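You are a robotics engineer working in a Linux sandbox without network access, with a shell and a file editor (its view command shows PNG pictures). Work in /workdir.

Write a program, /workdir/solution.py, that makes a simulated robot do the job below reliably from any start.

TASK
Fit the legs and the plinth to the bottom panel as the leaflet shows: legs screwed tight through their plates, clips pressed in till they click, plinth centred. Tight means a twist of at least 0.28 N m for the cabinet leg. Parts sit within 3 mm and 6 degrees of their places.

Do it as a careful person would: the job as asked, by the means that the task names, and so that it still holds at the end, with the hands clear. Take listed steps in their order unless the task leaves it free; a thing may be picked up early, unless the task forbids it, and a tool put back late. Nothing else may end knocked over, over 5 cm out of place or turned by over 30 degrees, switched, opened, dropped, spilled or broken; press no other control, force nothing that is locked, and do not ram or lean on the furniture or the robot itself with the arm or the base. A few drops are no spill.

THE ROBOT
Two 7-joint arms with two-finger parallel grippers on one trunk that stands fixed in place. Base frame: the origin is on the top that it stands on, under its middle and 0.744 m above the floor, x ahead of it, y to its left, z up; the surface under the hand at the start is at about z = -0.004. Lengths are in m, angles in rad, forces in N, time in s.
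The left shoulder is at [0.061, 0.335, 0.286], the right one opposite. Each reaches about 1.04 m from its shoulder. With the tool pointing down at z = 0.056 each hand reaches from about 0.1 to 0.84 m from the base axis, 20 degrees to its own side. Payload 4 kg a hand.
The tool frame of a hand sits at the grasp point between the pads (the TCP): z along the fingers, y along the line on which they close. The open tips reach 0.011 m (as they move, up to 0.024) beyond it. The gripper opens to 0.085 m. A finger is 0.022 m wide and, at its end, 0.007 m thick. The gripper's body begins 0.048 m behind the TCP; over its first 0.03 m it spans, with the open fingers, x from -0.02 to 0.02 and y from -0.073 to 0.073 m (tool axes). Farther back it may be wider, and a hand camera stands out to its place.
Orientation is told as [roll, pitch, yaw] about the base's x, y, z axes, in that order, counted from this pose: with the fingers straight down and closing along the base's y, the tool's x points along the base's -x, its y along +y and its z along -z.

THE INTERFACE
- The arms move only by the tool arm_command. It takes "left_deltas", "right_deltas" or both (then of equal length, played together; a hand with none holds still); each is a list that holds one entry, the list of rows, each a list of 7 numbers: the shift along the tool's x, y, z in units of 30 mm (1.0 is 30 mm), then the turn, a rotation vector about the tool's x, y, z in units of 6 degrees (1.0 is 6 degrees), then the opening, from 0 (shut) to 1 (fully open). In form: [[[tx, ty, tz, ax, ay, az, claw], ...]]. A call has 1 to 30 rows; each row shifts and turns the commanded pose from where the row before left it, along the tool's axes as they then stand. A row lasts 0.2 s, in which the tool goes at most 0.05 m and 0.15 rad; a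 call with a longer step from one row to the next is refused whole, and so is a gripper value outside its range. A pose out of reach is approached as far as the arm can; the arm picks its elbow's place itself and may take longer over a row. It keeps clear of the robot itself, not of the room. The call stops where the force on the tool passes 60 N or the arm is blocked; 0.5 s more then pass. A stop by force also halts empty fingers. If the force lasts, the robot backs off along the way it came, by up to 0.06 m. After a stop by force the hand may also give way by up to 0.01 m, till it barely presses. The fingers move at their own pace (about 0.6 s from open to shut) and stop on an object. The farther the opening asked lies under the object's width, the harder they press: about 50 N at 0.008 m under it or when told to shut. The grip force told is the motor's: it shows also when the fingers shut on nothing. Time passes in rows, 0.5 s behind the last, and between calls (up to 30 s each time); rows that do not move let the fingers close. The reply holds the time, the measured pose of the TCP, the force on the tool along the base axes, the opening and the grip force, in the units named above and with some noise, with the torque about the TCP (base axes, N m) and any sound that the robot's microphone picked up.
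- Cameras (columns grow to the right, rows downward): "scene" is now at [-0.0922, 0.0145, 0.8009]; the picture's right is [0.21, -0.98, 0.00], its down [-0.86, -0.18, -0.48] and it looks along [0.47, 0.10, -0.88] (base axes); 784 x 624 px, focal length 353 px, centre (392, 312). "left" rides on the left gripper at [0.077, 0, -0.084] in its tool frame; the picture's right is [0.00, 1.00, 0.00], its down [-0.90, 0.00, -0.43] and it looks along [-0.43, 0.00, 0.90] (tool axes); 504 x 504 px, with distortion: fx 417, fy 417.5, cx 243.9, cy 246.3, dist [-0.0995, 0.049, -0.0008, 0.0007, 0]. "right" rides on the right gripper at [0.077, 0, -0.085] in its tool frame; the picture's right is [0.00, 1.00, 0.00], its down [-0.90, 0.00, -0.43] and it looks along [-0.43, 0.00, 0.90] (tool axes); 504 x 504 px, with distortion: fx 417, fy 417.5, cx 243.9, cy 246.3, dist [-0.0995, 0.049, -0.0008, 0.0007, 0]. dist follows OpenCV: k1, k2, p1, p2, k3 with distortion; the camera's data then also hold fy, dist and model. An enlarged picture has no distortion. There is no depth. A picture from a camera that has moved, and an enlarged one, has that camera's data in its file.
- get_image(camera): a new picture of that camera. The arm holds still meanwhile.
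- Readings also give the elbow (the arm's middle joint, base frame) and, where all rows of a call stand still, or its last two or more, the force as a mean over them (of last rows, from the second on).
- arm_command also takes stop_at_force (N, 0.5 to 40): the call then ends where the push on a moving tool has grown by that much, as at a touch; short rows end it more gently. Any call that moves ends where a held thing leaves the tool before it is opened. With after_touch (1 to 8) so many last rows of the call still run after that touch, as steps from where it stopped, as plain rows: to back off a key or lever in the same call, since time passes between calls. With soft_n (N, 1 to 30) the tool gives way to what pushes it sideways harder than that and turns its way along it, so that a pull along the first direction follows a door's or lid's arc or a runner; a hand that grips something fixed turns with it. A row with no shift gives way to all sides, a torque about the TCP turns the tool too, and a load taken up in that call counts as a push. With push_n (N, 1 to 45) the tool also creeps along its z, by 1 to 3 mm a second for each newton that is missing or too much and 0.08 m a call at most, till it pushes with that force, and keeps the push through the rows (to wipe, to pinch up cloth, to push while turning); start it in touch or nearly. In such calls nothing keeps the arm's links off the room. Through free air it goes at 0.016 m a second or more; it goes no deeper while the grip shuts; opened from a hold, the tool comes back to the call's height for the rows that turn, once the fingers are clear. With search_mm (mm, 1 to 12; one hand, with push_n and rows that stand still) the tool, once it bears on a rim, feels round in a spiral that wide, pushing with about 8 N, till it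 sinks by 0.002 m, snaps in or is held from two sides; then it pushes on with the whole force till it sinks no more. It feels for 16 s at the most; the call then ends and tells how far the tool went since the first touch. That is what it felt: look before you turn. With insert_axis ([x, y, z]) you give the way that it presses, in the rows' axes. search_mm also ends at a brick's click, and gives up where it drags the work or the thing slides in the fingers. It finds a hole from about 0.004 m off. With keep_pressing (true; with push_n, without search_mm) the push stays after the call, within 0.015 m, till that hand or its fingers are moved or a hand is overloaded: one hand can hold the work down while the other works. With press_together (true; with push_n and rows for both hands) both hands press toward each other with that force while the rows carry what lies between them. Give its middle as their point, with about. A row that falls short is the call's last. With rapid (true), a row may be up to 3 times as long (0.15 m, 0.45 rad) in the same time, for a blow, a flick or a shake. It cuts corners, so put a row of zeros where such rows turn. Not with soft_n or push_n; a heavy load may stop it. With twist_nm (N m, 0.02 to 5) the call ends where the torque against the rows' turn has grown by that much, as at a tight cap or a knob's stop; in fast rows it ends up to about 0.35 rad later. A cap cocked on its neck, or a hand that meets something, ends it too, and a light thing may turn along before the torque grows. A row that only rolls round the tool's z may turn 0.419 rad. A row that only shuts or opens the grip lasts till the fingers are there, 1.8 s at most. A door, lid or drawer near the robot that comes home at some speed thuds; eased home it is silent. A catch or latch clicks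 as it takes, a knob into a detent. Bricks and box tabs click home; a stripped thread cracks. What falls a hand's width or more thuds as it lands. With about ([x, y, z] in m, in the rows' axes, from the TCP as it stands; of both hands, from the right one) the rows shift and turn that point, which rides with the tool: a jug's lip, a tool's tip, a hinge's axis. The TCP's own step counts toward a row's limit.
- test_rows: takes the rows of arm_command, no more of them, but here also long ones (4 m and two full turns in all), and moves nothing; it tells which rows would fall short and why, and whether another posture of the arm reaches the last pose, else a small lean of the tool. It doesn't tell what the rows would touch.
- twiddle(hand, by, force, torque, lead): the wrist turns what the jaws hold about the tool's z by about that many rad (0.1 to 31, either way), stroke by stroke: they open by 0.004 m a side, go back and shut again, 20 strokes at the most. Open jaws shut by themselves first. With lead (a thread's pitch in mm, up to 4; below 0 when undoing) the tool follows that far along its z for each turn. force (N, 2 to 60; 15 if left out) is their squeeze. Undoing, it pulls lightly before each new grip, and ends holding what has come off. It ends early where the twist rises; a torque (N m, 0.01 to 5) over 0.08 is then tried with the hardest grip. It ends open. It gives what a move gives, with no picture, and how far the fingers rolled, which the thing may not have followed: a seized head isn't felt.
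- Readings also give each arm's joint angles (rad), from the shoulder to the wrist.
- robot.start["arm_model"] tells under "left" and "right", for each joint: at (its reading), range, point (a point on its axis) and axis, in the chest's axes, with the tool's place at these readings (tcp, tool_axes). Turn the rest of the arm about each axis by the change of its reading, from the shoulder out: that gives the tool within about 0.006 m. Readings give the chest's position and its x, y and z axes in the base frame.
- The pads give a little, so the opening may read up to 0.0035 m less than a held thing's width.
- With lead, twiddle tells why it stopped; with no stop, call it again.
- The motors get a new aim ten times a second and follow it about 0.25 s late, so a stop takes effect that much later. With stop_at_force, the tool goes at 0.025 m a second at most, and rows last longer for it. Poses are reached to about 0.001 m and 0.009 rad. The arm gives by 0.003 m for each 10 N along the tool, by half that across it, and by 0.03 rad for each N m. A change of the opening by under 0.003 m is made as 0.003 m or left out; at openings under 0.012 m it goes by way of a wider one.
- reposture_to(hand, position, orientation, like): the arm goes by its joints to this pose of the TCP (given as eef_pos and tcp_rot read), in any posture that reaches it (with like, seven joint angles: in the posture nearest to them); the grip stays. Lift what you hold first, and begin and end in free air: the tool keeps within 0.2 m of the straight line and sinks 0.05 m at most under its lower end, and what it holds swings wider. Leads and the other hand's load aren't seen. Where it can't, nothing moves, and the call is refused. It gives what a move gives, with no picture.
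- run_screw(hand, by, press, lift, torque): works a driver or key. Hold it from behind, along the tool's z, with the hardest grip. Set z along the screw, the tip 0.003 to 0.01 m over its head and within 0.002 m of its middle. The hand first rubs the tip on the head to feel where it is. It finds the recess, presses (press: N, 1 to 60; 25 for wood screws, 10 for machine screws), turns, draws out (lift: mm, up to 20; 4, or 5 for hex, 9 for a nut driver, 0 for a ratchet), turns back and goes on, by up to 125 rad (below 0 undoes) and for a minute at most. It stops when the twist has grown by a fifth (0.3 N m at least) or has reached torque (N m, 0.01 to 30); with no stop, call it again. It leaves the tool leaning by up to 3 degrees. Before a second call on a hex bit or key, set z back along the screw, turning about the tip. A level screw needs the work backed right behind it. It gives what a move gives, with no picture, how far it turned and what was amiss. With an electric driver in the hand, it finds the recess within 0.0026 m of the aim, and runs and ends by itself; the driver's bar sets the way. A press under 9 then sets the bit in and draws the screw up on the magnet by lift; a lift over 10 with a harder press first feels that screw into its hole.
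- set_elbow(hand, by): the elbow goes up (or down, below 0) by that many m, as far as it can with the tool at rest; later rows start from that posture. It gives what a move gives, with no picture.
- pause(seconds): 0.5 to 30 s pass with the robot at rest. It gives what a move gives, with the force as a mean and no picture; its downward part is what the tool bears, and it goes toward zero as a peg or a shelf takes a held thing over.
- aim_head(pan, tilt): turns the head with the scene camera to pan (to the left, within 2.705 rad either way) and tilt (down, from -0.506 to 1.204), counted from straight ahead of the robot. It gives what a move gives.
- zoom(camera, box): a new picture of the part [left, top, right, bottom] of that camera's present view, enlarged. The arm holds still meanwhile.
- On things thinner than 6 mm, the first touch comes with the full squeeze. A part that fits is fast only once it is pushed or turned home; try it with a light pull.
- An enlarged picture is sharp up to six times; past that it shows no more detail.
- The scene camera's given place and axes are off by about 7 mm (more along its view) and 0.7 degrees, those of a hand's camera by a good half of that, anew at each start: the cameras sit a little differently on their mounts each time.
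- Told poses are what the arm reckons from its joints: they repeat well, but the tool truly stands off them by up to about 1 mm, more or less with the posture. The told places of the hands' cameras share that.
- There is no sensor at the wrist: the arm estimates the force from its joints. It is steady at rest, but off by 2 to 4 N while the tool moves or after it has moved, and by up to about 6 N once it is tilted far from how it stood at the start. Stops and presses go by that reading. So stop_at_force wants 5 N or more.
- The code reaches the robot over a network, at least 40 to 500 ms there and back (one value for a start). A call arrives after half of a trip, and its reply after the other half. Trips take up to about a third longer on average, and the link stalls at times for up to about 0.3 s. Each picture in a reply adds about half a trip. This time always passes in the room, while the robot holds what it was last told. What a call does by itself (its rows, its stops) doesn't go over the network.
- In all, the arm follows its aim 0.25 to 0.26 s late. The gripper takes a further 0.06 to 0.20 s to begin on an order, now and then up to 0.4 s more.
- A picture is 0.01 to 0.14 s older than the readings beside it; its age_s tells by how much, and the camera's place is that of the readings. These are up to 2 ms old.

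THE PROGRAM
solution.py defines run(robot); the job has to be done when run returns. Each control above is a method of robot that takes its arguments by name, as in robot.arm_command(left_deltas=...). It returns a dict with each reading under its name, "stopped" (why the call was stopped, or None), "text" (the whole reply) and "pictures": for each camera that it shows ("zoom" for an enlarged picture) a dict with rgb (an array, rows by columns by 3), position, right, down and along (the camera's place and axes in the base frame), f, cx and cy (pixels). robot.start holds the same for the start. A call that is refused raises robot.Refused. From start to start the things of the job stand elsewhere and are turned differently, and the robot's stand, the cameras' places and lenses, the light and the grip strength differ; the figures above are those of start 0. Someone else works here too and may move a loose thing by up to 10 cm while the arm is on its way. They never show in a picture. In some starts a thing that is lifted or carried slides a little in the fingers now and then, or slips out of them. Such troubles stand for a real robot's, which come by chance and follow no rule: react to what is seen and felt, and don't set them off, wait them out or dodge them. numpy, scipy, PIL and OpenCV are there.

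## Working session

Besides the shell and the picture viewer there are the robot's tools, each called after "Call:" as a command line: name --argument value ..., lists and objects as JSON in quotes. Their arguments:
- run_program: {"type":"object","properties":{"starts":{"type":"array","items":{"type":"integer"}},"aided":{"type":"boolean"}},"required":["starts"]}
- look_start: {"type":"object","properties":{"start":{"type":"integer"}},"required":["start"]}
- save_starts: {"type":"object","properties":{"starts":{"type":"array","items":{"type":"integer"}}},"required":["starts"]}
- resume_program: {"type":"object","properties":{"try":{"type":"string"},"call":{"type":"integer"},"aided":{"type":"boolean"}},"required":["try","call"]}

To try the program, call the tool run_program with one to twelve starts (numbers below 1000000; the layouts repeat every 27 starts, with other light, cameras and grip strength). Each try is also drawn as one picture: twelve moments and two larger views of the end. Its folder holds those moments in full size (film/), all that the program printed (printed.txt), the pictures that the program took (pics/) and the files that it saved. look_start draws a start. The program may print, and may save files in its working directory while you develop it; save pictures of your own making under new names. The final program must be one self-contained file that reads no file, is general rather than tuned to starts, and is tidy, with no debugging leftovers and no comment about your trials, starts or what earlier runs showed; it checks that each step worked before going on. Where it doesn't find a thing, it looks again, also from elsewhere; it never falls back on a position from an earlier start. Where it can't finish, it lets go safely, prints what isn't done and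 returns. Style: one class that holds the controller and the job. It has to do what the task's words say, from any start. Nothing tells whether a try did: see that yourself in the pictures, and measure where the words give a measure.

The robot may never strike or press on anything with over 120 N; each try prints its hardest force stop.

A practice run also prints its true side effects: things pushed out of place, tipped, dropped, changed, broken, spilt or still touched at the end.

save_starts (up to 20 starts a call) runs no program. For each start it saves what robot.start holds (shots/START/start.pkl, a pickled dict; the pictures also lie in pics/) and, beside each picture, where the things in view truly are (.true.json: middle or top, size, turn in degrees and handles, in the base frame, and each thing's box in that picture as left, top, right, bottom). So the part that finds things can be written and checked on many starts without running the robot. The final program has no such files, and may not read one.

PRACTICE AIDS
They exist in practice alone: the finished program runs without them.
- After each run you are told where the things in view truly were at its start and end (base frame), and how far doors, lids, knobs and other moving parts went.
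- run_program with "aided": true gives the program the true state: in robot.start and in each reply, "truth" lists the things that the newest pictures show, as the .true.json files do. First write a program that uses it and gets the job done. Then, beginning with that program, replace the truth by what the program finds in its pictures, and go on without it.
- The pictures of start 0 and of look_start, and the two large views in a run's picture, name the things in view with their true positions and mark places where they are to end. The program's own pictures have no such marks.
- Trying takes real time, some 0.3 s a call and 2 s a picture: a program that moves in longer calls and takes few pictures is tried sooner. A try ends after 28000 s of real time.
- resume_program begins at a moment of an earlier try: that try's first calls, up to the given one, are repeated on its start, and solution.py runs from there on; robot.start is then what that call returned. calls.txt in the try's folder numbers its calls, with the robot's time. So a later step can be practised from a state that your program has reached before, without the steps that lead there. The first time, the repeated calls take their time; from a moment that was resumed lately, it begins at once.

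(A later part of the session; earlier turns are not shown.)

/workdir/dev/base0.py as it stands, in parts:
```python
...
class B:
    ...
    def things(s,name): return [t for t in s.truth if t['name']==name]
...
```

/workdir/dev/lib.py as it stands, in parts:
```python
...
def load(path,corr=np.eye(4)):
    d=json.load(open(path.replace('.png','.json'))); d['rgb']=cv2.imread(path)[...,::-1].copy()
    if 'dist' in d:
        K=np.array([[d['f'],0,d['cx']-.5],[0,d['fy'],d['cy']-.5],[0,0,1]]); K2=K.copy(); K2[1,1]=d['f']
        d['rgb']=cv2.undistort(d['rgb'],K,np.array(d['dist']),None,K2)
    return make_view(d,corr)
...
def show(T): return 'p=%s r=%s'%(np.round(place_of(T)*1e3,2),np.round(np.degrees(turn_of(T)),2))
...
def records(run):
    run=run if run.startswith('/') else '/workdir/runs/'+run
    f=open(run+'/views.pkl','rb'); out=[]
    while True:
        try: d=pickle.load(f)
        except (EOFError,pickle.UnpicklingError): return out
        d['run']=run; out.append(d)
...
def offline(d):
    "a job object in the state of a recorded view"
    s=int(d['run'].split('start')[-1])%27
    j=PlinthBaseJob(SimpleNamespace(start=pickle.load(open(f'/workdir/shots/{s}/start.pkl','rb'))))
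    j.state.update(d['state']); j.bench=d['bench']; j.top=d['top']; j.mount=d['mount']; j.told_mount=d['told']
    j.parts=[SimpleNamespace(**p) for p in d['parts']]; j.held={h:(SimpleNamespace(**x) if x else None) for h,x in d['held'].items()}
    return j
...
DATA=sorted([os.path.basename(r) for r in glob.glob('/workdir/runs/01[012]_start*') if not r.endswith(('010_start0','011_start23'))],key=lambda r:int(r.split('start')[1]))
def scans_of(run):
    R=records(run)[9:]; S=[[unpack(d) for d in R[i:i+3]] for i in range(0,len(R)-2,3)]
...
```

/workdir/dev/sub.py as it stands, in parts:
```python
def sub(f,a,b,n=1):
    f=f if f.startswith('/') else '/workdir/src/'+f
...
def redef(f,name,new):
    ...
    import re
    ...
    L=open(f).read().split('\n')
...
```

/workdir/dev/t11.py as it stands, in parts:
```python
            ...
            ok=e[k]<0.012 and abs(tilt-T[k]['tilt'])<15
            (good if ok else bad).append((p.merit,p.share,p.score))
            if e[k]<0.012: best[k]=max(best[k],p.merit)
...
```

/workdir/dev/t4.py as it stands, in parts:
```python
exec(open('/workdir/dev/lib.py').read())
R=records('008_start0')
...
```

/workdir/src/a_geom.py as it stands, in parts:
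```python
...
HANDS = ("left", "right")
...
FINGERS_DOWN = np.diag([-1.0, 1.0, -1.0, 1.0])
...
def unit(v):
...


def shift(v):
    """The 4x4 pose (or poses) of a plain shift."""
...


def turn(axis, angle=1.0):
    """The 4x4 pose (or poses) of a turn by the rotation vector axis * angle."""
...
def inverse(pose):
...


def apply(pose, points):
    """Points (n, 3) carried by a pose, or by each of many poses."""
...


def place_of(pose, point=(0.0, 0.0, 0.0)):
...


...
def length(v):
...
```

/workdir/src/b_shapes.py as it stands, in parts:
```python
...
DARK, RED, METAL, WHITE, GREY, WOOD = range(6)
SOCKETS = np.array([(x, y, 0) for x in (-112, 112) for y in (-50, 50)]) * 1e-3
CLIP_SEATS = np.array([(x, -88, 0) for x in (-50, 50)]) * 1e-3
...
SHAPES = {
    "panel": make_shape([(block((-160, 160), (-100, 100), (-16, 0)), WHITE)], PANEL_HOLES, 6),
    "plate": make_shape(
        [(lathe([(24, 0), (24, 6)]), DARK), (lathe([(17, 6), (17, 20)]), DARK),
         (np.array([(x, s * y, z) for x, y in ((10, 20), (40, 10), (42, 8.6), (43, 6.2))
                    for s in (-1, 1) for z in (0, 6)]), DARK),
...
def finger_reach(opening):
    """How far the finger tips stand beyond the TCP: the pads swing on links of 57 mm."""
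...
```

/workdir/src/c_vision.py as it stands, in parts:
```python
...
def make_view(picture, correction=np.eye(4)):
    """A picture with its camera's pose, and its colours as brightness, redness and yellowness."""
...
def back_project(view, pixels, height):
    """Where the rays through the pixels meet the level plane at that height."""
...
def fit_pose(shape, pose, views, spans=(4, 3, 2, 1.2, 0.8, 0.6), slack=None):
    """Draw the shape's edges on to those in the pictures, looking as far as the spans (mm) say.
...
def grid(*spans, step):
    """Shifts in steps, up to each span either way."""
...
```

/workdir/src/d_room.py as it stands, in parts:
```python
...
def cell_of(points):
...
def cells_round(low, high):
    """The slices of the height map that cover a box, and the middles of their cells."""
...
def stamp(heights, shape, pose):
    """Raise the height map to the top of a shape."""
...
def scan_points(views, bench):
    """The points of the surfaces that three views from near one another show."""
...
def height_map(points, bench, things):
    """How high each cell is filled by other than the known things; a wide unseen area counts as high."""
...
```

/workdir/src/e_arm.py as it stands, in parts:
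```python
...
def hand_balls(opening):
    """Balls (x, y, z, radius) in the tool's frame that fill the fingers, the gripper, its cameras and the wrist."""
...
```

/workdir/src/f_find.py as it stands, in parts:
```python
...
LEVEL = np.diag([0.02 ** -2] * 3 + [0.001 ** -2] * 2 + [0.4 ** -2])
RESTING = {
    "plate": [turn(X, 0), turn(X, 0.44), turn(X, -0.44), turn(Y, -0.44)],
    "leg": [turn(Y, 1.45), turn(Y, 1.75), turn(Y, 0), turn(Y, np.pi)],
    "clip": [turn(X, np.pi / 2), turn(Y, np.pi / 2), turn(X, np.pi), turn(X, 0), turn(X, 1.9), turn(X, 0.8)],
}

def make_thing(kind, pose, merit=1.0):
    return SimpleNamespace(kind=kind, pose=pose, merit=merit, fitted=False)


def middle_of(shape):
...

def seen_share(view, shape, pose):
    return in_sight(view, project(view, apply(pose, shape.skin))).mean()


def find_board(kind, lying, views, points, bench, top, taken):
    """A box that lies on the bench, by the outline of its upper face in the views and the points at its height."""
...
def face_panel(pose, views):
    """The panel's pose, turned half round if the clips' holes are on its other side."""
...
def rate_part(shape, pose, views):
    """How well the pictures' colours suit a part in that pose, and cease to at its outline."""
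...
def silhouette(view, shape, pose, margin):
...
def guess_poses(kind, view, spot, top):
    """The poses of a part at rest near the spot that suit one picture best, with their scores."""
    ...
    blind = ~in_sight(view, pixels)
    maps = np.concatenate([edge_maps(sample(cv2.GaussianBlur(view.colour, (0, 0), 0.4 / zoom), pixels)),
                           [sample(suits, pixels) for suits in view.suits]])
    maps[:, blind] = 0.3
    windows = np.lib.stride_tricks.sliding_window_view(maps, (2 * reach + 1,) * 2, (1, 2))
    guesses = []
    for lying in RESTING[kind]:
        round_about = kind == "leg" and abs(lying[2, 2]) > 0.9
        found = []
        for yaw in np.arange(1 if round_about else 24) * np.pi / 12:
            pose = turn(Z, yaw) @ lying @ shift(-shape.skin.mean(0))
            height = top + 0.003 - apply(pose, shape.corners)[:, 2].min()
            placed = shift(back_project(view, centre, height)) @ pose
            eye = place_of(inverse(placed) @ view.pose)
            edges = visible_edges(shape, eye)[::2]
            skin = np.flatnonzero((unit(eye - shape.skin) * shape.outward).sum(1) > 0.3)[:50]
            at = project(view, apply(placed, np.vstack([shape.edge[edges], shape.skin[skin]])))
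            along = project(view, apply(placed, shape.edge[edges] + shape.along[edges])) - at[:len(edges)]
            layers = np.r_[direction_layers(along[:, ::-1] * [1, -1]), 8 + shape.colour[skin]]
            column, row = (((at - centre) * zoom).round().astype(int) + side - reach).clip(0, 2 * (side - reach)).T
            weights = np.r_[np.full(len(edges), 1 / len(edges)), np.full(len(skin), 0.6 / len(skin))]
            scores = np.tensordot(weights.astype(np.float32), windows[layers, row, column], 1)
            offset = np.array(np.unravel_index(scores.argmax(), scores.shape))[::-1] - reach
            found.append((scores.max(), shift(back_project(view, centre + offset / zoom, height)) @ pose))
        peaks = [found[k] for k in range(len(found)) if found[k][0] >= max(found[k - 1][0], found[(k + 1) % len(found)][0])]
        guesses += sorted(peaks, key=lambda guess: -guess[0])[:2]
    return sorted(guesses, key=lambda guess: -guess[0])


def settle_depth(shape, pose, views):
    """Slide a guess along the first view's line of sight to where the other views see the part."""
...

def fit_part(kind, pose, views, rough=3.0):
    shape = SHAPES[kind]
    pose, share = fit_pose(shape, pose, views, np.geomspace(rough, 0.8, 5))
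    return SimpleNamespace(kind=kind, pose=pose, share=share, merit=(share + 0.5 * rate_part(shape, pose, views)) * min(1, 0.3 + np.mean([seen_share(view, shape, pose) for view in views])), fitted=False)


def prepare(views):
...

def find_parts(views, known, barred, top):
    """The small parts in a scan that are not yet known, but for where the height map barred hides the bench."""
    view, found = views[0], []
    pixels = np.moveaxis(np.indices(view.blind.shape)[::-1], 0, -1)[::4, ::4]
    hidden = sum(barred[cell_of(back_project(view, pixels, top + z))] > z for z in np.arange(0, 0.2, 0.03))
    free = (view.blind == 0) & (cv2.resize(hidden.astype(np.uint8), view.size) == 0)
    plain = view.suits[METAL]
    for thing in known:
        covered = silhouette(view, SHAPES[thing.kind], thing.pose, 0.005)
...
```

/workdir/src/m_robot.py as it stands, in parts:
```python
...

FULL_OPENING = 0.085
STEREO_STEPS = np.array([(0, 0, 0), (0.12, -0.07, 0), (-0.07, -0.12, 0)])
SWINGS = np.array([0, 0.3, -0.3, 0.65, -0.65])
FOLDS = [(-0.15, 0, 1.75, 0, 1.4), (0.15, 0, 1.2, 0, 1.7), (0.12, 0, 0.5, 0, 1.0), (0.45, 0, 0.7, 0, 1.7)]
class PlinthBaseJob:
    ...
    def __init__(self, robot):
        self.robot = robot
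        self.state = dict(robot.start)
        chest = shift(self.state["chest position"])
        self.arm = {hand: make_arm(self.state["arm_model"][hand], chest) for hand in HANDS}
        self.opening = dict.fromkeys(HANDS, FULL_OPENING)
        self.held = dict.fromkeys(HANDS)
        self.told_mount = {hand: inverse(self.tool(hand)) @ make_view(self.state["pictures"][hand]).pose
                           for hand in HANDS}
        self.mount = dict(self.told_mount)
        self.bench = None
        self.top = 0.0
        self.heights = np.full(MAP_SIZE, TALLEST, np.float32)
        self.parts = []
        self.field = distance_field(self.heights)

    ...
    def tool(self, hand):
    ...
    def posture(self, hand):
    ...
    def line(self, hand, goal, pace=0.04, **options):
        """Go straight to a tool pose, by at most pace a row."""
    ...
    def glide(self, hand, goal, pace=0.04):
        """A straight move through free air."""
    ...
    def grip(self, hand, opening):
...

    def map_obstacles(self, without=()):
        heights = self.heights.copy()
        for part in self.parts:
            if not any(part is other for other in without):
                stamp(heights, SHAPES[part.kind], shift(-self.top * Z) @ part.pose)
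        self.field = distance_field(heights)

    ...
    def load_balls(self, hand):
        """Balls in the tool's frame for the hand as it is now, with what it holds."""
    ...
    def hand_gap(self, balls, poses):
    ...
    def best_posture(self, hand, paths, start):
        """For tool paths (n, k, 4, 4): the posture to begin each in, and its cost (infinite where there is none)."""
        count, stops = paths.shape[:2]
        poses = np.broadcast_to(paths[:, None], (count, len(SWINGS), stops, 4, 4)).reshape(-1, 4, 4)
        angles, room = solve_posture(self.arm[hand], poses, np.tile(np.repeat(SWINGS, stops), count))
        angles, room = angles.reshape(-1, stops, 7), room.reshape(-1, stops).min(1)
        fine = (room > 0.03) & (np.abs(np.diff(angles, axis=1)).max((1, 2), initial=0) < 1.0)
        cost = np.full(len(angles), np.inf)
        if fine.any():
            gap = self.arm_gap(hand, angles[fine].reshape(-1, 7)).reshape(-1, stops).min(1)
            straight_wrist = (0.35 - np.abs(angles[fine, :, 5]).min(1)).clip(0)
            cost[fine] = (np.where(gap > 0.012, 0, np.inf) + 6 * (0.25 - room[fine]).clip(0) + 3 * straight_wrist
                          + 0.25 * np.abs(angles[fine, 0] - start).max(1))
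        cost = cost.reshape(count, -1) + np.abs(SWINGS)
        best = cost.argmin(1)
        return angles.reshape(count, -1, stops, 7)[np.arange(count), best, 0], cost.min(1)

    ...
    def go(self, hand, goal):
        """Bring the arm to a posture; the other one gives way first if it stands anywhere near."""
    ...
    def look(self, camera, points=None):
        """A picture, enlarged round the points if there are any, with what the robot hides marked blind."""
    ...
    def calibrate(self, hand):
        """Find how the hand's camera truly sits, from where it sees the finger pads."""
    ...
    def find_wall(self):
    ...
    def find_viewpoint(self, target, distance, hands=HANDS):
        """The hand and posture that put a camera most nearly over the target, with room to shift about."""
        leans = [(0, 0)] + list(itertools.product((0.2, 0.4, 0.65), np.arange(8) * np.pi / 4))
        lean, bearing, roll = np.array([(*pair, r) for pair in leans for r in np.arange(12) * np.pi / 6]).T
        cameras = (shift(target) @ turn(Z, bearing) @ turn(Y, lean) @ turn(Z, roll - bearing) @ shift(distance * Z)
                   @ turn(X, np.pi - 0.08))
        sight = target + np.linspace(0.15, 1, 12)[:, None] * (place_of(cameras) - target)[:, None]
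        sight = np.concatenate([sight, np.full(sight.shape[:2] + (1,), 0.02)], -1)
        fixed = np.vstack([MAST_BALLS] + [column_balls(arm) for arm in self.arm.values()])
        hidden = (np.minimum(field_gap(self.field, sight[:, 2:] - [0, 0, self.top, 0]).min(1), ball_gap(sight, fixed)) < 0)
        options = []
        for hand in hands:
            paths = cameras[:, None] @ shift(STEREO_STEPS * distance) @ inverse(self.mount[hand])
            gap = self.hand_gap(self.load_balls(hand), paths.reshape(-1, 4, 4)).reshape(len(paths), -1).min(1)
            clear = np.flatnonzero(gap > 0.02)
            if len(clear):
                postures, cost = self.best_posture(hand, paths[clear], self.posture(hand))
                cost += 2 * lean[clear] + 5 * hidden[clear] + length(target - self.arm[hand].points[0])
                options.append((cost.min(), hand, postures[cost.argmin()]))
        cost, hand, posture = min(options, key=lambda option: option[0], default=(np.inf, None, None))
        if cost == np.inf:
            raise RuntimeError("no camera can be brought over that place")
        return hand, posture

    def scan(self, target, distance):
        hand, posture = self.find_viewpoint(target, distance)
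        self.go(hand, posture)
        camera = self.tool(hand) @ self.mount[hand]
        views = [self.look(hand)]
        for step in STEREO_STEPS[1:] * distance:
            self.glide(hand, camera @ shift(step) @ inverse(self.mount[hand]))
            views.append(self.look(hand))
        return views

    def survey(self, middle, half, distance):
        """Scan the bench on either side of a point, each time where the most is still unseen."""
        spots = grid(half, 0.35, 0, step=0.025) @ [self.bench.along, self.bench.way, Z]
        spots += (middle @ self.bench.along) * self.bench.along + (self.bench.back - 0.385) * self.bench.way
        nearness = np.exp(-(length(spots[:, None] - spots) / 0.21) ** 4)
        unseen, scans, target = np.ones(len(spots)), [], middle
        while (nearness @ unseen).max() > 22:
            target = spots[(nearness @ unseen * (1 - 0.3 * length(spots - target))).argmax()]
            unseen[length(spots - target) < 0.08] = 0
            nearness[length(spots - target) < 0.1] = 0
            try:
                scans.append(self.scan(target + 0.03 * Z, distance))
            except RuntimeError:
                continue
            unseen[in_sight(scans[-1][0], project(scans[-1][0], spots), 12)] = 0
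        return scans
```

View /workdir/tmp/a.png

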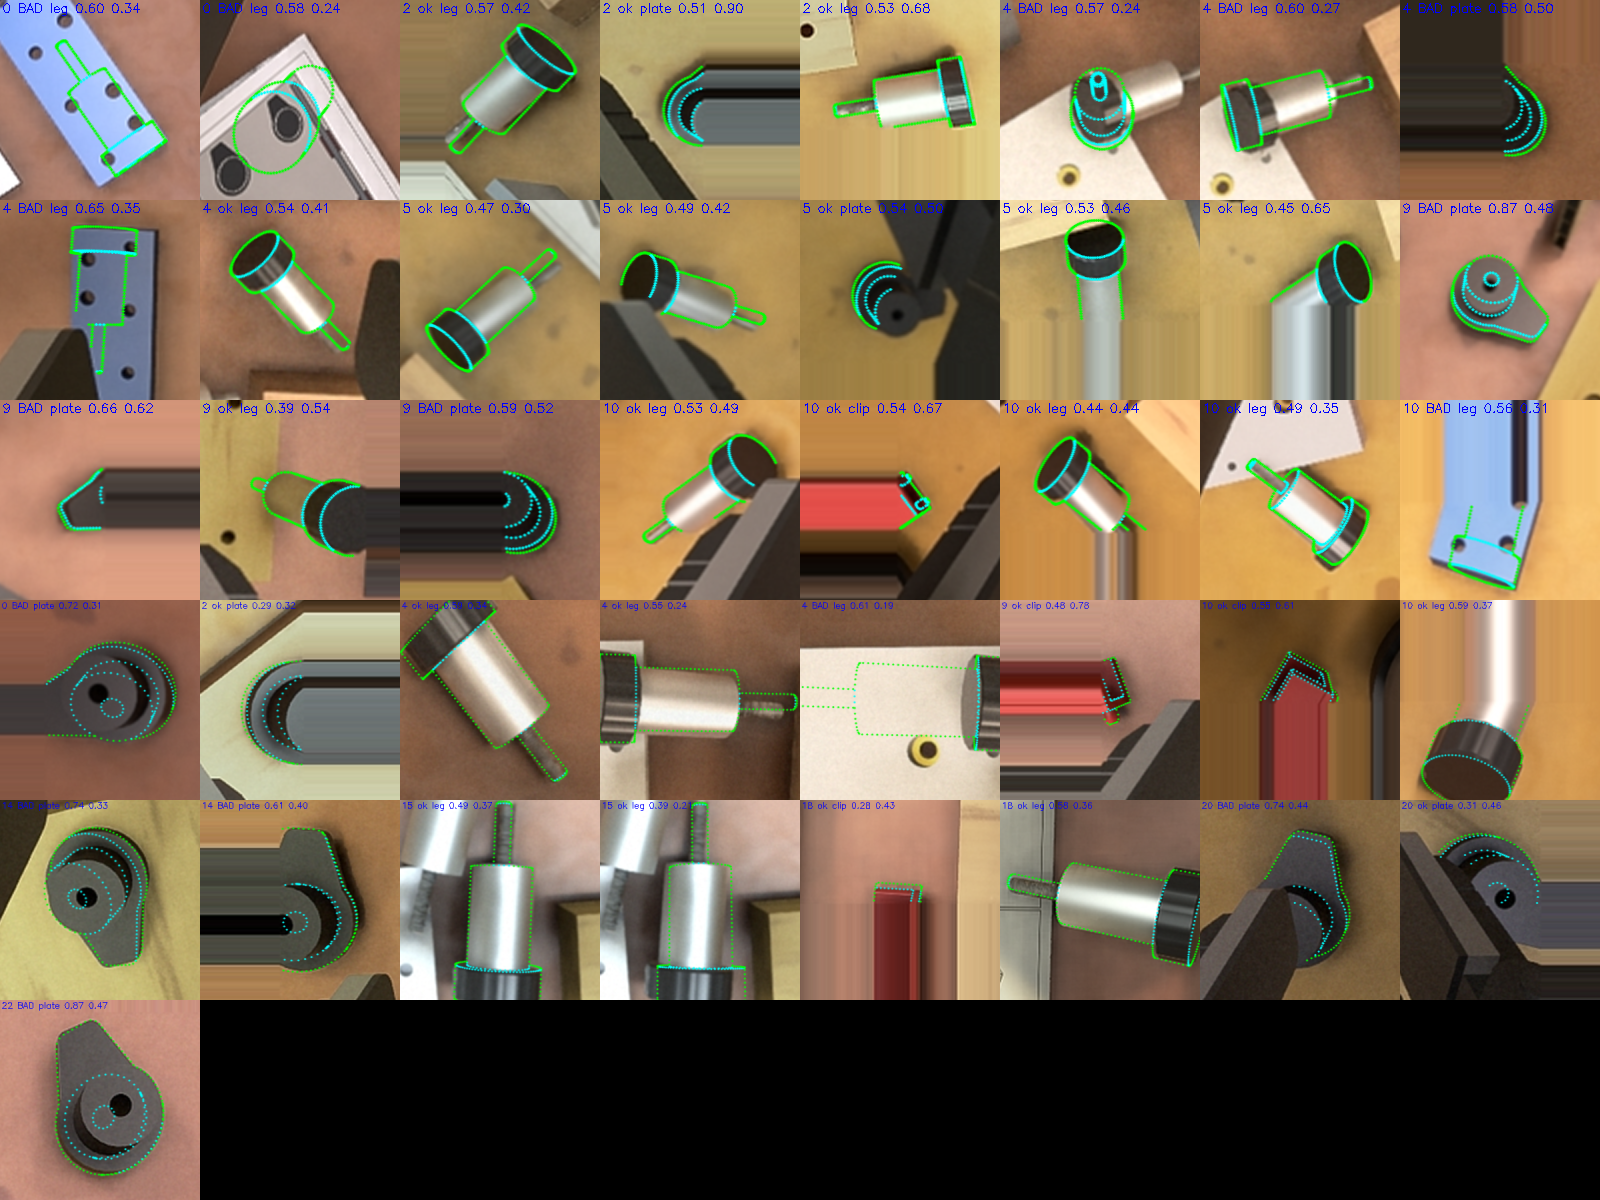

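```bash
cd /workdir && python3 - <<'E'
exec(open('dev/sub.py').read())
sub('f_find.py',"return SimpleNamespace(kind=kind, pose=pose, merit=merit, fitted=False)","return SimpleNamespace(kind=kind, pose=pose, share=share, merit=merit, seat=None)")
sub('f_find.py',"def make_thing(kind, pose, merit=1.0):",'def make_thing(kind, pose, merit=1.0, share=1.0):\n    """A thing on the bench; once it is fitted, seat is its pose in the panel\'s frame."""')
sub('f_find.py','''def seen_share(''','''def middle(thing):
    return place_of(thing.pose, middle_of(SHAPES[thing.kind]))


def seen_share(''')
sub('f_find.py','''        found = []
        for yaw in np.arange(1 if round_about else 24) * np.pi / 12:''','''        found = []
        for yaw in np.linspace(0, 2 * np.pi, 1 if round_about else 40 if kind == "leg" else 24, endpoint=False):''')
sub('f_find.py','''        guesses += sorted(peaks, key=lambda guess: -guess[0])[:2]
''','''        usual = 0.1 if lying is RESTING[kind][0] else 0
        guesses += [(score + usual, pose) for score, pose in sorted(peaks, key=lambda guess: -guess[0])[:2]]
''')
redef('f_find.py','fit_part','''
def fit_part(kind, pose, views, rough=4.0):
    shape = SHAPES[kind]
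    pose, share = fit_pose(shape, pose, views, np.geomspace(rough, 0.8, 6))
    seen = min(1, 0.3 + np.mean([seen_share(view, shape, pose) for view in views]))
    return make_thing(kind, pose, (share + 0.5 * rate_part(shape, pose, views)) * seen, share)


def polish(part, views):
    """Fit the part again from poses round the one found, for as long as that gives a better fit."""
    for _ in range(3):
        pivot, sight = middle(part), unit(middle(part) - place_of(views[0].pose))
        nudges = [*turn(np.vstack([np.eye(3), -np.eye(3)]), np.full(6, 0.2)), shift(0.008 * sight), shift(-0.008 * sight)]
        best = max((fit_part(part.kind, shift(pivot) @ nudge @ shift(-pivot) @ part.pose, views, 3) for nudge in nudges),
                   key=lambda other: other.merit)
        if best.merit < part.merit + 0.015:
            break
        part = best
    return part
''')
redef('f_find.py','find_parts','''
def part_near(kinds, spot, views, top, tries):
    guesses = sorted([(*guess, kind) for kind in kinds for guess in guess_poses(kind, views[0], spot, top)[:tries - 1]],
                     key=lambda guess: -guess[0])
    return max((fit_part(kind, settle_depth(SHAPES[kind], pose, views), views) for _, pose, kind in guesses[:tries]),
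               key=lambda part: part.merit)


def find_parts(views, known, barred, top):
    """The small parts in a scan that are not yet known, but for where the height map barred hides the bench."""
    view, found = views[0], []
    pixels = np.moveaxis(np.indices(view.blind.shape)[::-1], 0, -1)[::4, ::4]
    hidden = sum(barred[cell_of(back_project(view, pixels, top + z))] > z for z in np.arange(0, 0.2, 0.03))
    free = (view.blind == 0) & (cv2.resize(hidden.astype(np.uint8), view.size) == 0)
    plain = view.suits[METAL]
    for thing in known:
        covered = silhouette(view, SHAPES[thing.kind], thing.pose, 0.005)
        if thing.kind == "panel" or "holder" in thing.kind:
            plain = np.where(covered, view.suits[DARK], plain)
        elif thing.kind != "rest":
            free &= ~covered
    scale = view.f / (place_of(view.pose)[2] - top)
    for suits, kinds, width in ((view.suits[RED], ("clip",), 0.02), (plain, ("plate", "leg"), 0.034)):
        left = suits * free
        for _ in range(9):
            blobs = cv2.GaussianBlur(left, (0, 0), 0.35 * width * scale, borderType=cv2.BORDER_CONSTANT)
            _, most, _, pixel = cv2.minMaxLoc(blobs)
            if most < 0.33:
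                break
            part = part_near(kinds, back_project(view, pixel, top + 0.02), views, top, 4)
            cv2.circle(left, pixel, int(0.7 * width * scale), 0, -1)
            if part.share > 0.3 and part.merit > 0.4:
                left[silhouette(view, SHAPES[part.kind], part.pose, 0.004)] = 0
                found.append(part)
    return found
''')
sub('/workdir/dev/t11.py',"(p.merit,p.share,p.score)","(p.merit,p.share)")
sub('m_robot.py',"self.parts","self.things",0)
sub('/workdir/dev/trace.py',"self.parts","self.things",0)
sub('/workdir/dev/lib.py',"j.parts=","j.things=",0)
sub('m_robot.py','''            if not any(part is other for other in without):
                stamp(heights, SHAPES[part.kind], shift(-self.top * Z) @ part.pose)''','''            if part is not without:
                stamp(heights, SHAPES[part.kind], shift(-self.top * Z) @ part.pose)''')
sub('m_robot.py',"without=()","without=None")
sub('m_robot.py',"def survey(self, middle, half, distance):","def survey(self, centre, half, distance):")
sub('m_robot.py',"spots += (middle @","spots += (centre @")
sub('m_robot.py',"[], middle\n","[], centre\n")
sub('m_robot.py',"        self.things = []\n","        self.things = []\n        self.panel = None\n")
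sub('m_robot.py','''            views.append(self.look(hand))
        return views''','''            views.append(self.look(hand))
        prepare(views)
        return views''')
sub('m_robot.py','''        self.go(hand, posture)
        camera =''','''        self.go(hand, posture)
        if self.opening[hand] < FULL_OPENING and self.held[hand] is None:
            self.grip(hand, FULL_OPENING)
        camera =''')
sub('m_robot.py',"gap = self.hand_gap(self.load_balls(hand), paths.reshape(-1, 4, 4))","gap = self.hand_gap(hand_balls(FULL_OPENING), paths.reshape(-1, 4, 4))")
E
cat > src/g_grasps.py <<'E'


# ---------------------------------------------------------------- grasps and seats

def make_grasps(rows):
    """Grasps from rows of: the point gripped (mm), the jaws' bearing, the tilt about them, width, cost, fit for fitting."""
    points, *rest = zip(*rows)
    bearing, tilt, width, cost, final = map(np.array, rest)
    back = (0.009 - finger_reach(width * 1e-3))[:, None] * Z
    poses = shift(np.array(points) * 1e-3) @ turn(Z, np.radians(bearing)) @ turn(Y, np.radians(tilt)) @ FINGERS_DOWN @ shift(back)
    return SimpleNamespace(pose=poses, width=width * 1e-3, cost=cost, final=final)


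# A positive tilt leans the hand so that its camera is on top.
GRASPS = {
    "plate": make_grasps(
        [((0, 0, 13.3 + 4 * np.cos(np.radians(tilt)) + 6 * abs(np.sin(np.radians(tilt)))), bearing, tilt, 34,
          abs(tilt - 10) / 60, True) for bearing in range(0, 360, 15) for tilt in (-30, -15, 0, 15, 30, 45, 60)]),
    "leg": make_grasps(
        [((0, 0, 57), 0, tilt, 41.4, abs(tilt - 35) / 100, 10 <= tilt <= 65) for tilt in range(-130, 131, 10)]
        + [((0, 0, 22), 0, tilt, 30, 1.5, tilt == 60) for tilt in (-120, -90, -60, 60, 90, 120, 140)]
        + [((0, 0, -14), 0, tilt, 7.8, 2.5, False) for tilt in (-120, -90, 90, 120, 140)]),
    "clip": make_grasps(
        [((0, out * np.sin(np.radians(tilt)), 12 + out * np.cos(np.radians(tilt))), 90, tilt, 34,
          out / 10 + 0.5 * (tilt < 0), -45 <= tilt <= 65) for tilt in range(-180, 180, 10) for out in (3, 6.5, 10)]
        + [((out * np.sin(np.radians(tilt)), 0, 12 + out * np.cos(np.radians(tilt))), 0, tilt, 19,
            out / 10 + 0.5 * (tilt < 0), -45 <= tilt <= 65) for tilt in range(-180, 180, 10) for out in (3, 10)]),
    "plinth": make_grasps(
        [((x, 0, 60), 0, tilt, 10, abs(x) / 60 + abs(tilt) / 40, True)
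         for x in (-60, -30, 0, 30, 60) for tilt in (-30, -15, 0, 15, 30, 45)]),
}
SAME_WAYS = {"plate": turn(Z, [0]), "leg": turn(Z, np.arange(24) * np.pi / 12),
             "clip": turn(Z, [0, np.pi]), "plinth": turn(Z, [0, np.pi])}
SEATS = {"plate": shift(SOCKETS) @ turn(Z, np.pi * (SOCKETS[:, 0] < 0)), "leg": shift(SOCKETS + 0.02 * Z),
         "clip": shift(CLIP_SEATS), "plinth": shift([CLIP_SEATS.mean(0) + 0.004 * Z])}


def way_out(tools):
    """The way up between the jaws."""
    jaws = tools[..., :3, 1]
    return unit(Z - jaws * jaws[..., 2:])


def rolled_level(pose):
    """A leg's pose, turned about its own axis till its y is level."""
    return pose @ turn(Z, np.arctan2(pose[2, 1], pose[2, 0]))
E
cat > src/n_job.py <<'E'

    # ------------------------------------------------------------ what lies where

    def loose(self, kind):
        return [thing for thing in self.things if thing.kind == kind and thing.seat is None]

    def forget(self, thing):
        self.things = [other for other in self.things if other is not thing]

    def move_panel(self, pose):
        self.panel.pose, self.top = pose, pose[2, 3] - 0.016
        for thing in self.things:
            if thing.seat is not None:
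                thing.pose = pose @ thing.seat

    def take_stock(self):
        """Survey the bench: the big things, the height of everything else, and the small parts."""
        start = make_view(self.robot.start["pictures"]["scene"])
        scans = self.survey(back_project(start, start.centre, 0), 0.62, 0.52)
        views = [view for scan in scans for view in scan]
        points = np.vstack([scan_points(scan, self.bench) for scan in scans])
        self.panel = find_board("panel", np.eye(4), views, points, self.bench, np.median(points[:, 2]) - 0.003, [])
        self.things = [self.panel]
        self.move_panel(face_panel(self.panel.pose, views))
        for kind, tilts in (("plinth", [0]), ("plate holder", [0]), ("leg holder", [0, np.pi / 2])):
            thing = max((find_board(kind, lying, views, points, self.bench, self.top, self.things)
                         for lying in turn(X, tilts)), key=lambda thing: thing.merit)
            if thing.merit > 0.55:
                self.things.append(thing)
        self.things += [make_thing("rest", plinth.pose) for plinth in self.loose("plinth")]
        self.heights = height_map(points - self.top * Z, self.bench, self.things)
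        for scan in scans:
            self.note_parts(scan)
        self.heights = height_map(points - self.top * Z, self.bench, self.things)
        self.map_obstacles()

    def note_parts(self, views, half=0.58):
        """Add the small parts that a scan shows; of two in one place the better fit stays."""
        middles = cells_round(-9 * (X + Y), 9 * (X + Y))[1]
        depth, along = middles @ self.bench.way[:2], (middles - self.panel.pose[:2, 3]) @ self.bench.along[:2]
        outside = (depth < self.bench.front + 0.01) | (depth > self.bench.back - 0.02) | (np.abs(along) > half)
        barred = np.maximum(self.heights, 0.01 * outside)
        for part in find_parts(views, [thing for thing in self.things if thing.kind not in RESTING or thing.merit > 0.75],
                               barred, self.top):
            rivals = [thing for thing in self.things if thing.kind in RESTING and length(middle(thing) - middle(part)) < 0.028]
            if all(rival.merit < part.merit and rival.seat is None for rival in rivals):
                for rival in rivals:
                    self.forget(rival)
                self.things.append(part)

    def inspect(self, part):
        """Look at a part from close by. If it is no longer there, look round and raise."""
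        self.map_obstacles()
        if part.kind == "plinth":
            views = self.scan(middle(part), 0.36)
            pose, share = fit_pose(SHAPES["plinth"], part.pose, views, (6, 4, 3, 2, 1.5, 1), LEVEL)
            seen = make_thing("plinth", pose, 1, share)
        else:
            views = self.scan(middle(part), 0.25)
            seen = polish(max(part_near((part.kind,), middle(part), views, self.top, 6), fit_part(part.kind, part.pose, views),
                              key=lambda thing: thing.merit), views)
        log('seen', seen.kind, show(seen.pose), seen.share, seen.merit, 'moved', (middle(seen) - middle(part)) * 1e3)
        if seen.share < 0.3 or seen.merit < 0.55:
            self.forget(part)
            self.note_parts(self.scan(middle(part), 0.42))
            raise RuntimeError(f"the {part.kind} is not where it was")
        part.pose, part.merit = rolled_level(seen.pose) if part.kind == "leg" else seen.pose, max(seen.merit, 0.8)
        self.note_parts(views)

    # ------------------------------------------------------------ planning grasps

    def grasp_costs(self, hand, kind, poses, allowed, play):
        """For each part pose, each way that looks the same, and each grasp: its cost and the posture over it."""
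        grasps = GRASPS[kind]
        tools = poses[:, None, None] @ SAME_WAYS[kind][:, None] @ grasps.pose
        costs, postures = np.full(tools.shape[:3], np.inf), np.zeros(tools.shape[:3] + (7,))
        gap = np.full(costs.shape, -1.0)
        near = length(place_of(tools, -0.31 * Z) - self.arm[hand].points[1])
        fine = allowed & (tools[..., 2, 2] < -0.3) & (np.abs(tools[..., 2, 1]) < 0.53) & (near < 0.74) & (near > 0.23)
        for width in np.unique(grasps.width):
            some = fine & (grasps.width == width)
            if some.any():
                balls = np.vstack([hand_balls(width + 2 * play), hand_balls(width)[[0, 2, 24, 26]]])
                balls[:, 3] += 0.004 * (balls[:, 3] > 0.01)
                gap[some] = self.hand_gap(balls, tools[some])
        fine = gap > 0
        if fine.any():
            paths = np.stack([shift(HOVER * way_out(tools[fine])) @ tools[fine], tools[fine]], 1)
            postures[fine], costs[fine] = self.best_posture(hand, paths, None)
        return costs + 250 * (0.005 - gap).clip(0) + 2 * np.abs(tools[..., 2, 1]), postures

    def staging_poses(self, part):
        """Poses in which the part could be laid down on free places of the bench."""
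        spots = grid(0.7, 1.0, 0, step=0.02) + 0.4 * X
        depth = spots @ self.bench.way
        spots = spots[(depth > self.bench.front + 0.08) & (depth < self.bench.back - 0.12) & (length(spots) > 0.17)]
        room = np.minimum(self.field[cell_of(spots)][:, 0] * 1e-3, self.field[cell_of(spots)][:, 12] * 6e-4)
        reach = np.array([(np.abs(length(spots - arm.points[0] * [1, 1, 0]) - 0.48) - 0.1).clip(0) for arm in self.arm.values()])
        chosen = []
        for strain in (reach.max(0), reach.max(0), reach[0], reach[1]):
            score = room.clip(0, 0.1) - 0.3 * strain - 0.02 * length(spots - place_of(self.panel.pose)) - (room < 0.055)
            for spot in chosen:
                score -= length(spots - spot) < 0.12
            chosen.append(spots[score.argmax()])
        shape, poses = SHAPES[part.kind], []
        for lying in RESTING[part.kind][:2 if part.kind == "clip" else 1]:
            lying = lying @ shift(-middle_of(shape))
            lying = shift((self.top - apply(lying, shape.corners)[:, 2].min()) * Z) @ lying
            poses += [shift(spot) @ turn(Z, yaw) @ lying for spot in chosen for yaw in np.arange(12) * np.pi / 6]
        return np.array(poses)

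    def plan(self, part, seats):
        """The next move of a part toward one of the seats: straight there, or to a place where it is gripped anew."""
        self.map_obstacles(part)
        kind, grasps = part.kind, GRASPS[part.kind]
        goals = self.panel.pose @ seats

        def table(poses, allowed, play):
            costs, postures = zip(*(self.grasp_costs(hand, kind, poses, allowed, play) for hand in HANDS))
            return np.stack(costs, 1), np.stack(postures, 1)

        wide, narrow = (table(part.pose[None], True, play) for play in (0.007, 0.0025))
        tight = narrow[0][0] + 1 < wide[0][0]
        picks = np.where(tight, narrow[0][0] + 1, wide[0][0]) + grasps.cost
        over = np.where(tight[..., None], narrow[1][0], wide[1][0])
        picks += 0.15 * np.abs(over - np.array([self.posture(hand) for hand in HANDS])[:, None, None]).max(-1)
        places, above = table(goals, grasps.final, 0.003)
        if (picks.min(1) + places.min((0, 2))).min() > 6 and kind != "plinth":
            stages = self.staging_poses(part)
            costs, postures = table(stages, True, 0.007)
            handle = costs.min(2)
            rest = (handle + places.min((0, 2)) + grasps.cost).min((1, 2)) + 4
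            rest = np.minimum(rest, (handle + (handle + rest[:, None, None]).min(0) + grasps.cost).min((1, 2)) + 4)
            goals, above = np.vstack([goals, stages]), np.vstack([above, postures])
            places = np.vstack([places, costs + rest[:, None, None, None]])
        rough = picks.min(1) + places.min(2)
        if rough.min() == np.inf:
            return None
        options = []
        for goal, h, g in zip(*np.unravel_index(np.argsort(rough, axis=None)[:60], rough.shape)):
            costs = (picks[h, :, g][:, None] + places[goal, h, :, g]
                     + 0.2 * np.abs(over[h, :, g][:, None] - above[goal, h, :, g]).max(-1))
            i, k = np.unravel_index(costs.argmin(), costs.shape)
            options.append(SimpleNamespace(
                cost=costs.min(), hand=HANDS[h], grasp=grasps.pose[g], width=grasps.width[g], same=SAME_WAYS[kind][i],
                play=0.0025 if tight[h, i, g] else 0.007, over=over[h, i, g], goal=goals[goal] @ SAME_WAYS[kind][k],
                above=above[goal, h, k, g], seat=seats[goal] @ SAME_WAYS[kind][k] if goal < len(seats) else None))
        return min(options, key=lambda option: option.cost)

    # ------------------------------------------------------------ picking and placing

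    def pick(self, part, plan):
        hand, shape = plan.hand, SHAPES[part.kind]
        self.map_obstacles()
        self.grip(hand, plan.width + 2 * plan.play)
        self.go(hand, plan.over)
        expected = part.pose @ plan.same
        views = [self.look(hand, apply(expected, shape.corners))]
        self.glide(hand, shift(0.03 * way_out(expected @ plan.grasp)) @ expected @ plan.grasp)
        views.append(self.look(hand, apply(expected, shape.corners)))
        pose, share = fit_pose(shape, expected, views, (3, 2, 1.5, 1, 0.7, 0.7), NEARLY)
        log('before grasp', show(inverse(expected) @ pose), share)
        if share < 0.25:
            raise RuntimeError(f"the {part.kind} has been moved")
        stopped = self.line(hand, pose @ plan.grasp, 0.005, stop_at_force=10)
        self.grip(hand, 0)
        self.forget(part)
        self.held[hand] = make_thing(part.kind, inverse(plan.grasp))
        self.glide(hand, shift(0.08 * Z) @ self.tool(hand), 0.02)
        if abs(self.gap(hand) - plan.width) > 0.004:
            raise RuntimeError(f"the {part.kind} is not in the fingers")
        self.see_held(hand)

    def see_held(self, hand):
        held, shape = self.held[hand], SHAPES[self.held[hand].kind]
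        view = self.look(hand, apply(self.tool(hand) @ held.pose, shape.corners))
        pose, share = fit_pose(shape, view.tool @ held.pose, [view], (3, 2, 1.5, 1, 0.7, 0.5, 0.4), NEARLY)
        log('in hand', show(inverse(view.tool @ held.pose) @ pose), share)
        held.pose = inverse(view.tool) @ pose

    def see_panel(self, hand):
        """A picture of the panel, blind where the held and the other parts hide it."""
        view, held = self.look(hand), self.held[hand]
        for thing in self.things + ([make_thing(held.kind, view.tool @ held.pose)] if held else []):
            if thing is not self.panel and thing.kind != "plate holder":
                view.blind |= silhouette(view, SHAPES[thing.kind], thing.pose, 0.003)
        return view

    def locate_panel(self, views):
        pose, share = fit_pose(SHAPES["panel"], self.panel.pose, views, (6, 4, 3, 2, 1.2, 0.8, 0.8), LEVEL)
        log('panel', show(inverse(self.panel.pose) @ pose), share)
        self.move_panel(pose)

    def bring(self, plan, height):
        """Carry the held part over its seat, and find both again from there."""
        hand, held = plan.hand, self.held[plan.hand]
        self.map_obstacles()
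        self.go(hand, plan.above)
        self.see_held(hand)
        views = [self.see_panel(hand)]
        self.locate_panel(views)
        self.glide(hand, shift(height * Z) @ self.panel.pose @ plan.seat @ inverse(held.pose), 0.015)
        self.locate_panel(views + [self.see_panel(hand)])
        return self.panel.pose @ plan.seat @ inverse(held.pose)

    def release(self, plan):
        hand = plan.hand
        self.grip(hand, plan.width + 0.007)
        held, self.held[hand] = self.held[hand], None
        held.pose = self.tool(hand) @ held.pose
        self.things.append(held)
        self.glide(hand, shift(HOVER * way_out(self.tool(hand))) @ self.tool(hand), 0.02)
        return held

    def free_seats(self, kind):
        taken = [place_of(thing.seat) for thing in self.things if thing.kind == kind and thing.seat is not None]
        return np.array([seat for seat in SEATS[kind] if all(length(place_of(seat) - at) > 0.01 for at in taken)])

    def begin(self):
        for hand in HANDS:
            self.calibrate(hand)
        self.find_wall()
        for hand in HANDS:
            self.glide(hand, shift(max(0.36 - self.tool(hand)[2, 3], 0) * Z) @ self.tool(hand))
        self.take_stock()
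E
python3 - <<'E'
exec(open('/workdir/dev/sub.py').read())
sub('m_robot.py',"FULL_OPENING = 0.085\n","FULL_OPENING = 0.085\nHOVER = 0.075\n")
sub('f_find.py',"RESTING = {","NEARLY = np.diag([0.003 ** -2] * 3 + [0.08 ** -2] * 3)\nRESTING = {")
sub('m_robot.py',"+ 0.25 * np.abs(angles[fine, 0] - start).max(1))","+ (0 if start is None else 0.25 * np.abs(angles[fine, 0] - start).max(1)))")
E
cat > dev/t12.py <<'E'
exec(open('dev/lib.py').read())
log=lambda *a:None
print(len(hand_balls(0.03)),hand_balls(0.03)[[0,2,24,26]])
W={}
for run in DATA:
    far,near,b,tr=scans_of(run); j=offline(records(run)[9]); j.survey=lambda *a:far
    for s in far: prepare(s)
    t=time.time(); j.take_stock(); W[run]=(j.things,j.heights,j.top)
    print(run,round(time.time()-t),' '.join('%s%.2f'%(p.kind[0],p.merit) for p in sorted(j.things[5:],key=lambda p:(p.kind,-p.merit))))
pickle.dump(W,open('tmp/worlds.pkl','wb'))
E
cat > dev/t13.py <<'E'
exec(open('dev/lib.py').read())
log=lambda *a:None
W=pickle.load(open('tmp/worlds.pkl','rb'))
for run in DATA:
    if len(sys.argv)>1 and run.split('start')[1] not in sys.argv[1:]: continue
    j=offline(records(run)[9]); j.things,j.heights,j.top=W[run]; j.panel=j.things[0]; line=run[9:]; t=time.time()
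    for kind in SEATS:
        line+=' |'
        parts=sorted(j.loose(kind),key=lambda p:-p.merit)[:len(SEATS[kind])]; fails=0
        while parts and fails<len(parts):
            p=parts.pop(0)
            for k in range(4):
                pl=j.plan(p,j.free_seats(kind))
                if pl is None: line+=' NONE%s'%np.round(middle(p)[:2],2); parts.append(p); fails+=1; break
                p.pose=pl.goal; line+=' %s%.1f'%(pl.hand[0],pl.cost); fails=0
                if pl.seat is not None: p.seat=pl.seat; break
                line+='>'
    print(line,round(time.time()-t),flush=True)
E
python3 dev/t12.py
```

```text
Traceback (most recent call last):
  File "/workdir/dev/t12.py", line 1, in <module>
    exec(open('dev/lib.py').read())
    ~~~~^^^^^^^^^^^^^^^^^^^^^^^^^^^
  File "<string>", line 2, in <module>
  File "/workdir/src/n_job.py", line 4
    def loose(self, kind):
IndentationError: unexpected indent
```

```bash
cd /workdir && python3 dev/t13.py
```

```text
Traceback (most recent call last):
  File "/workdir/dev/t13.py", line 1, in <module>
    exec(open('dev/lib.py').read())
    ~~~~^^^^^^^^^^^^^^^^^^^^^^^^^^^
  File "<string>", line 2, in <module>
  File "/workdir/src/n_job.py", line 4
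    def loose(self, kind):
IndentationError: unexpected indent
```

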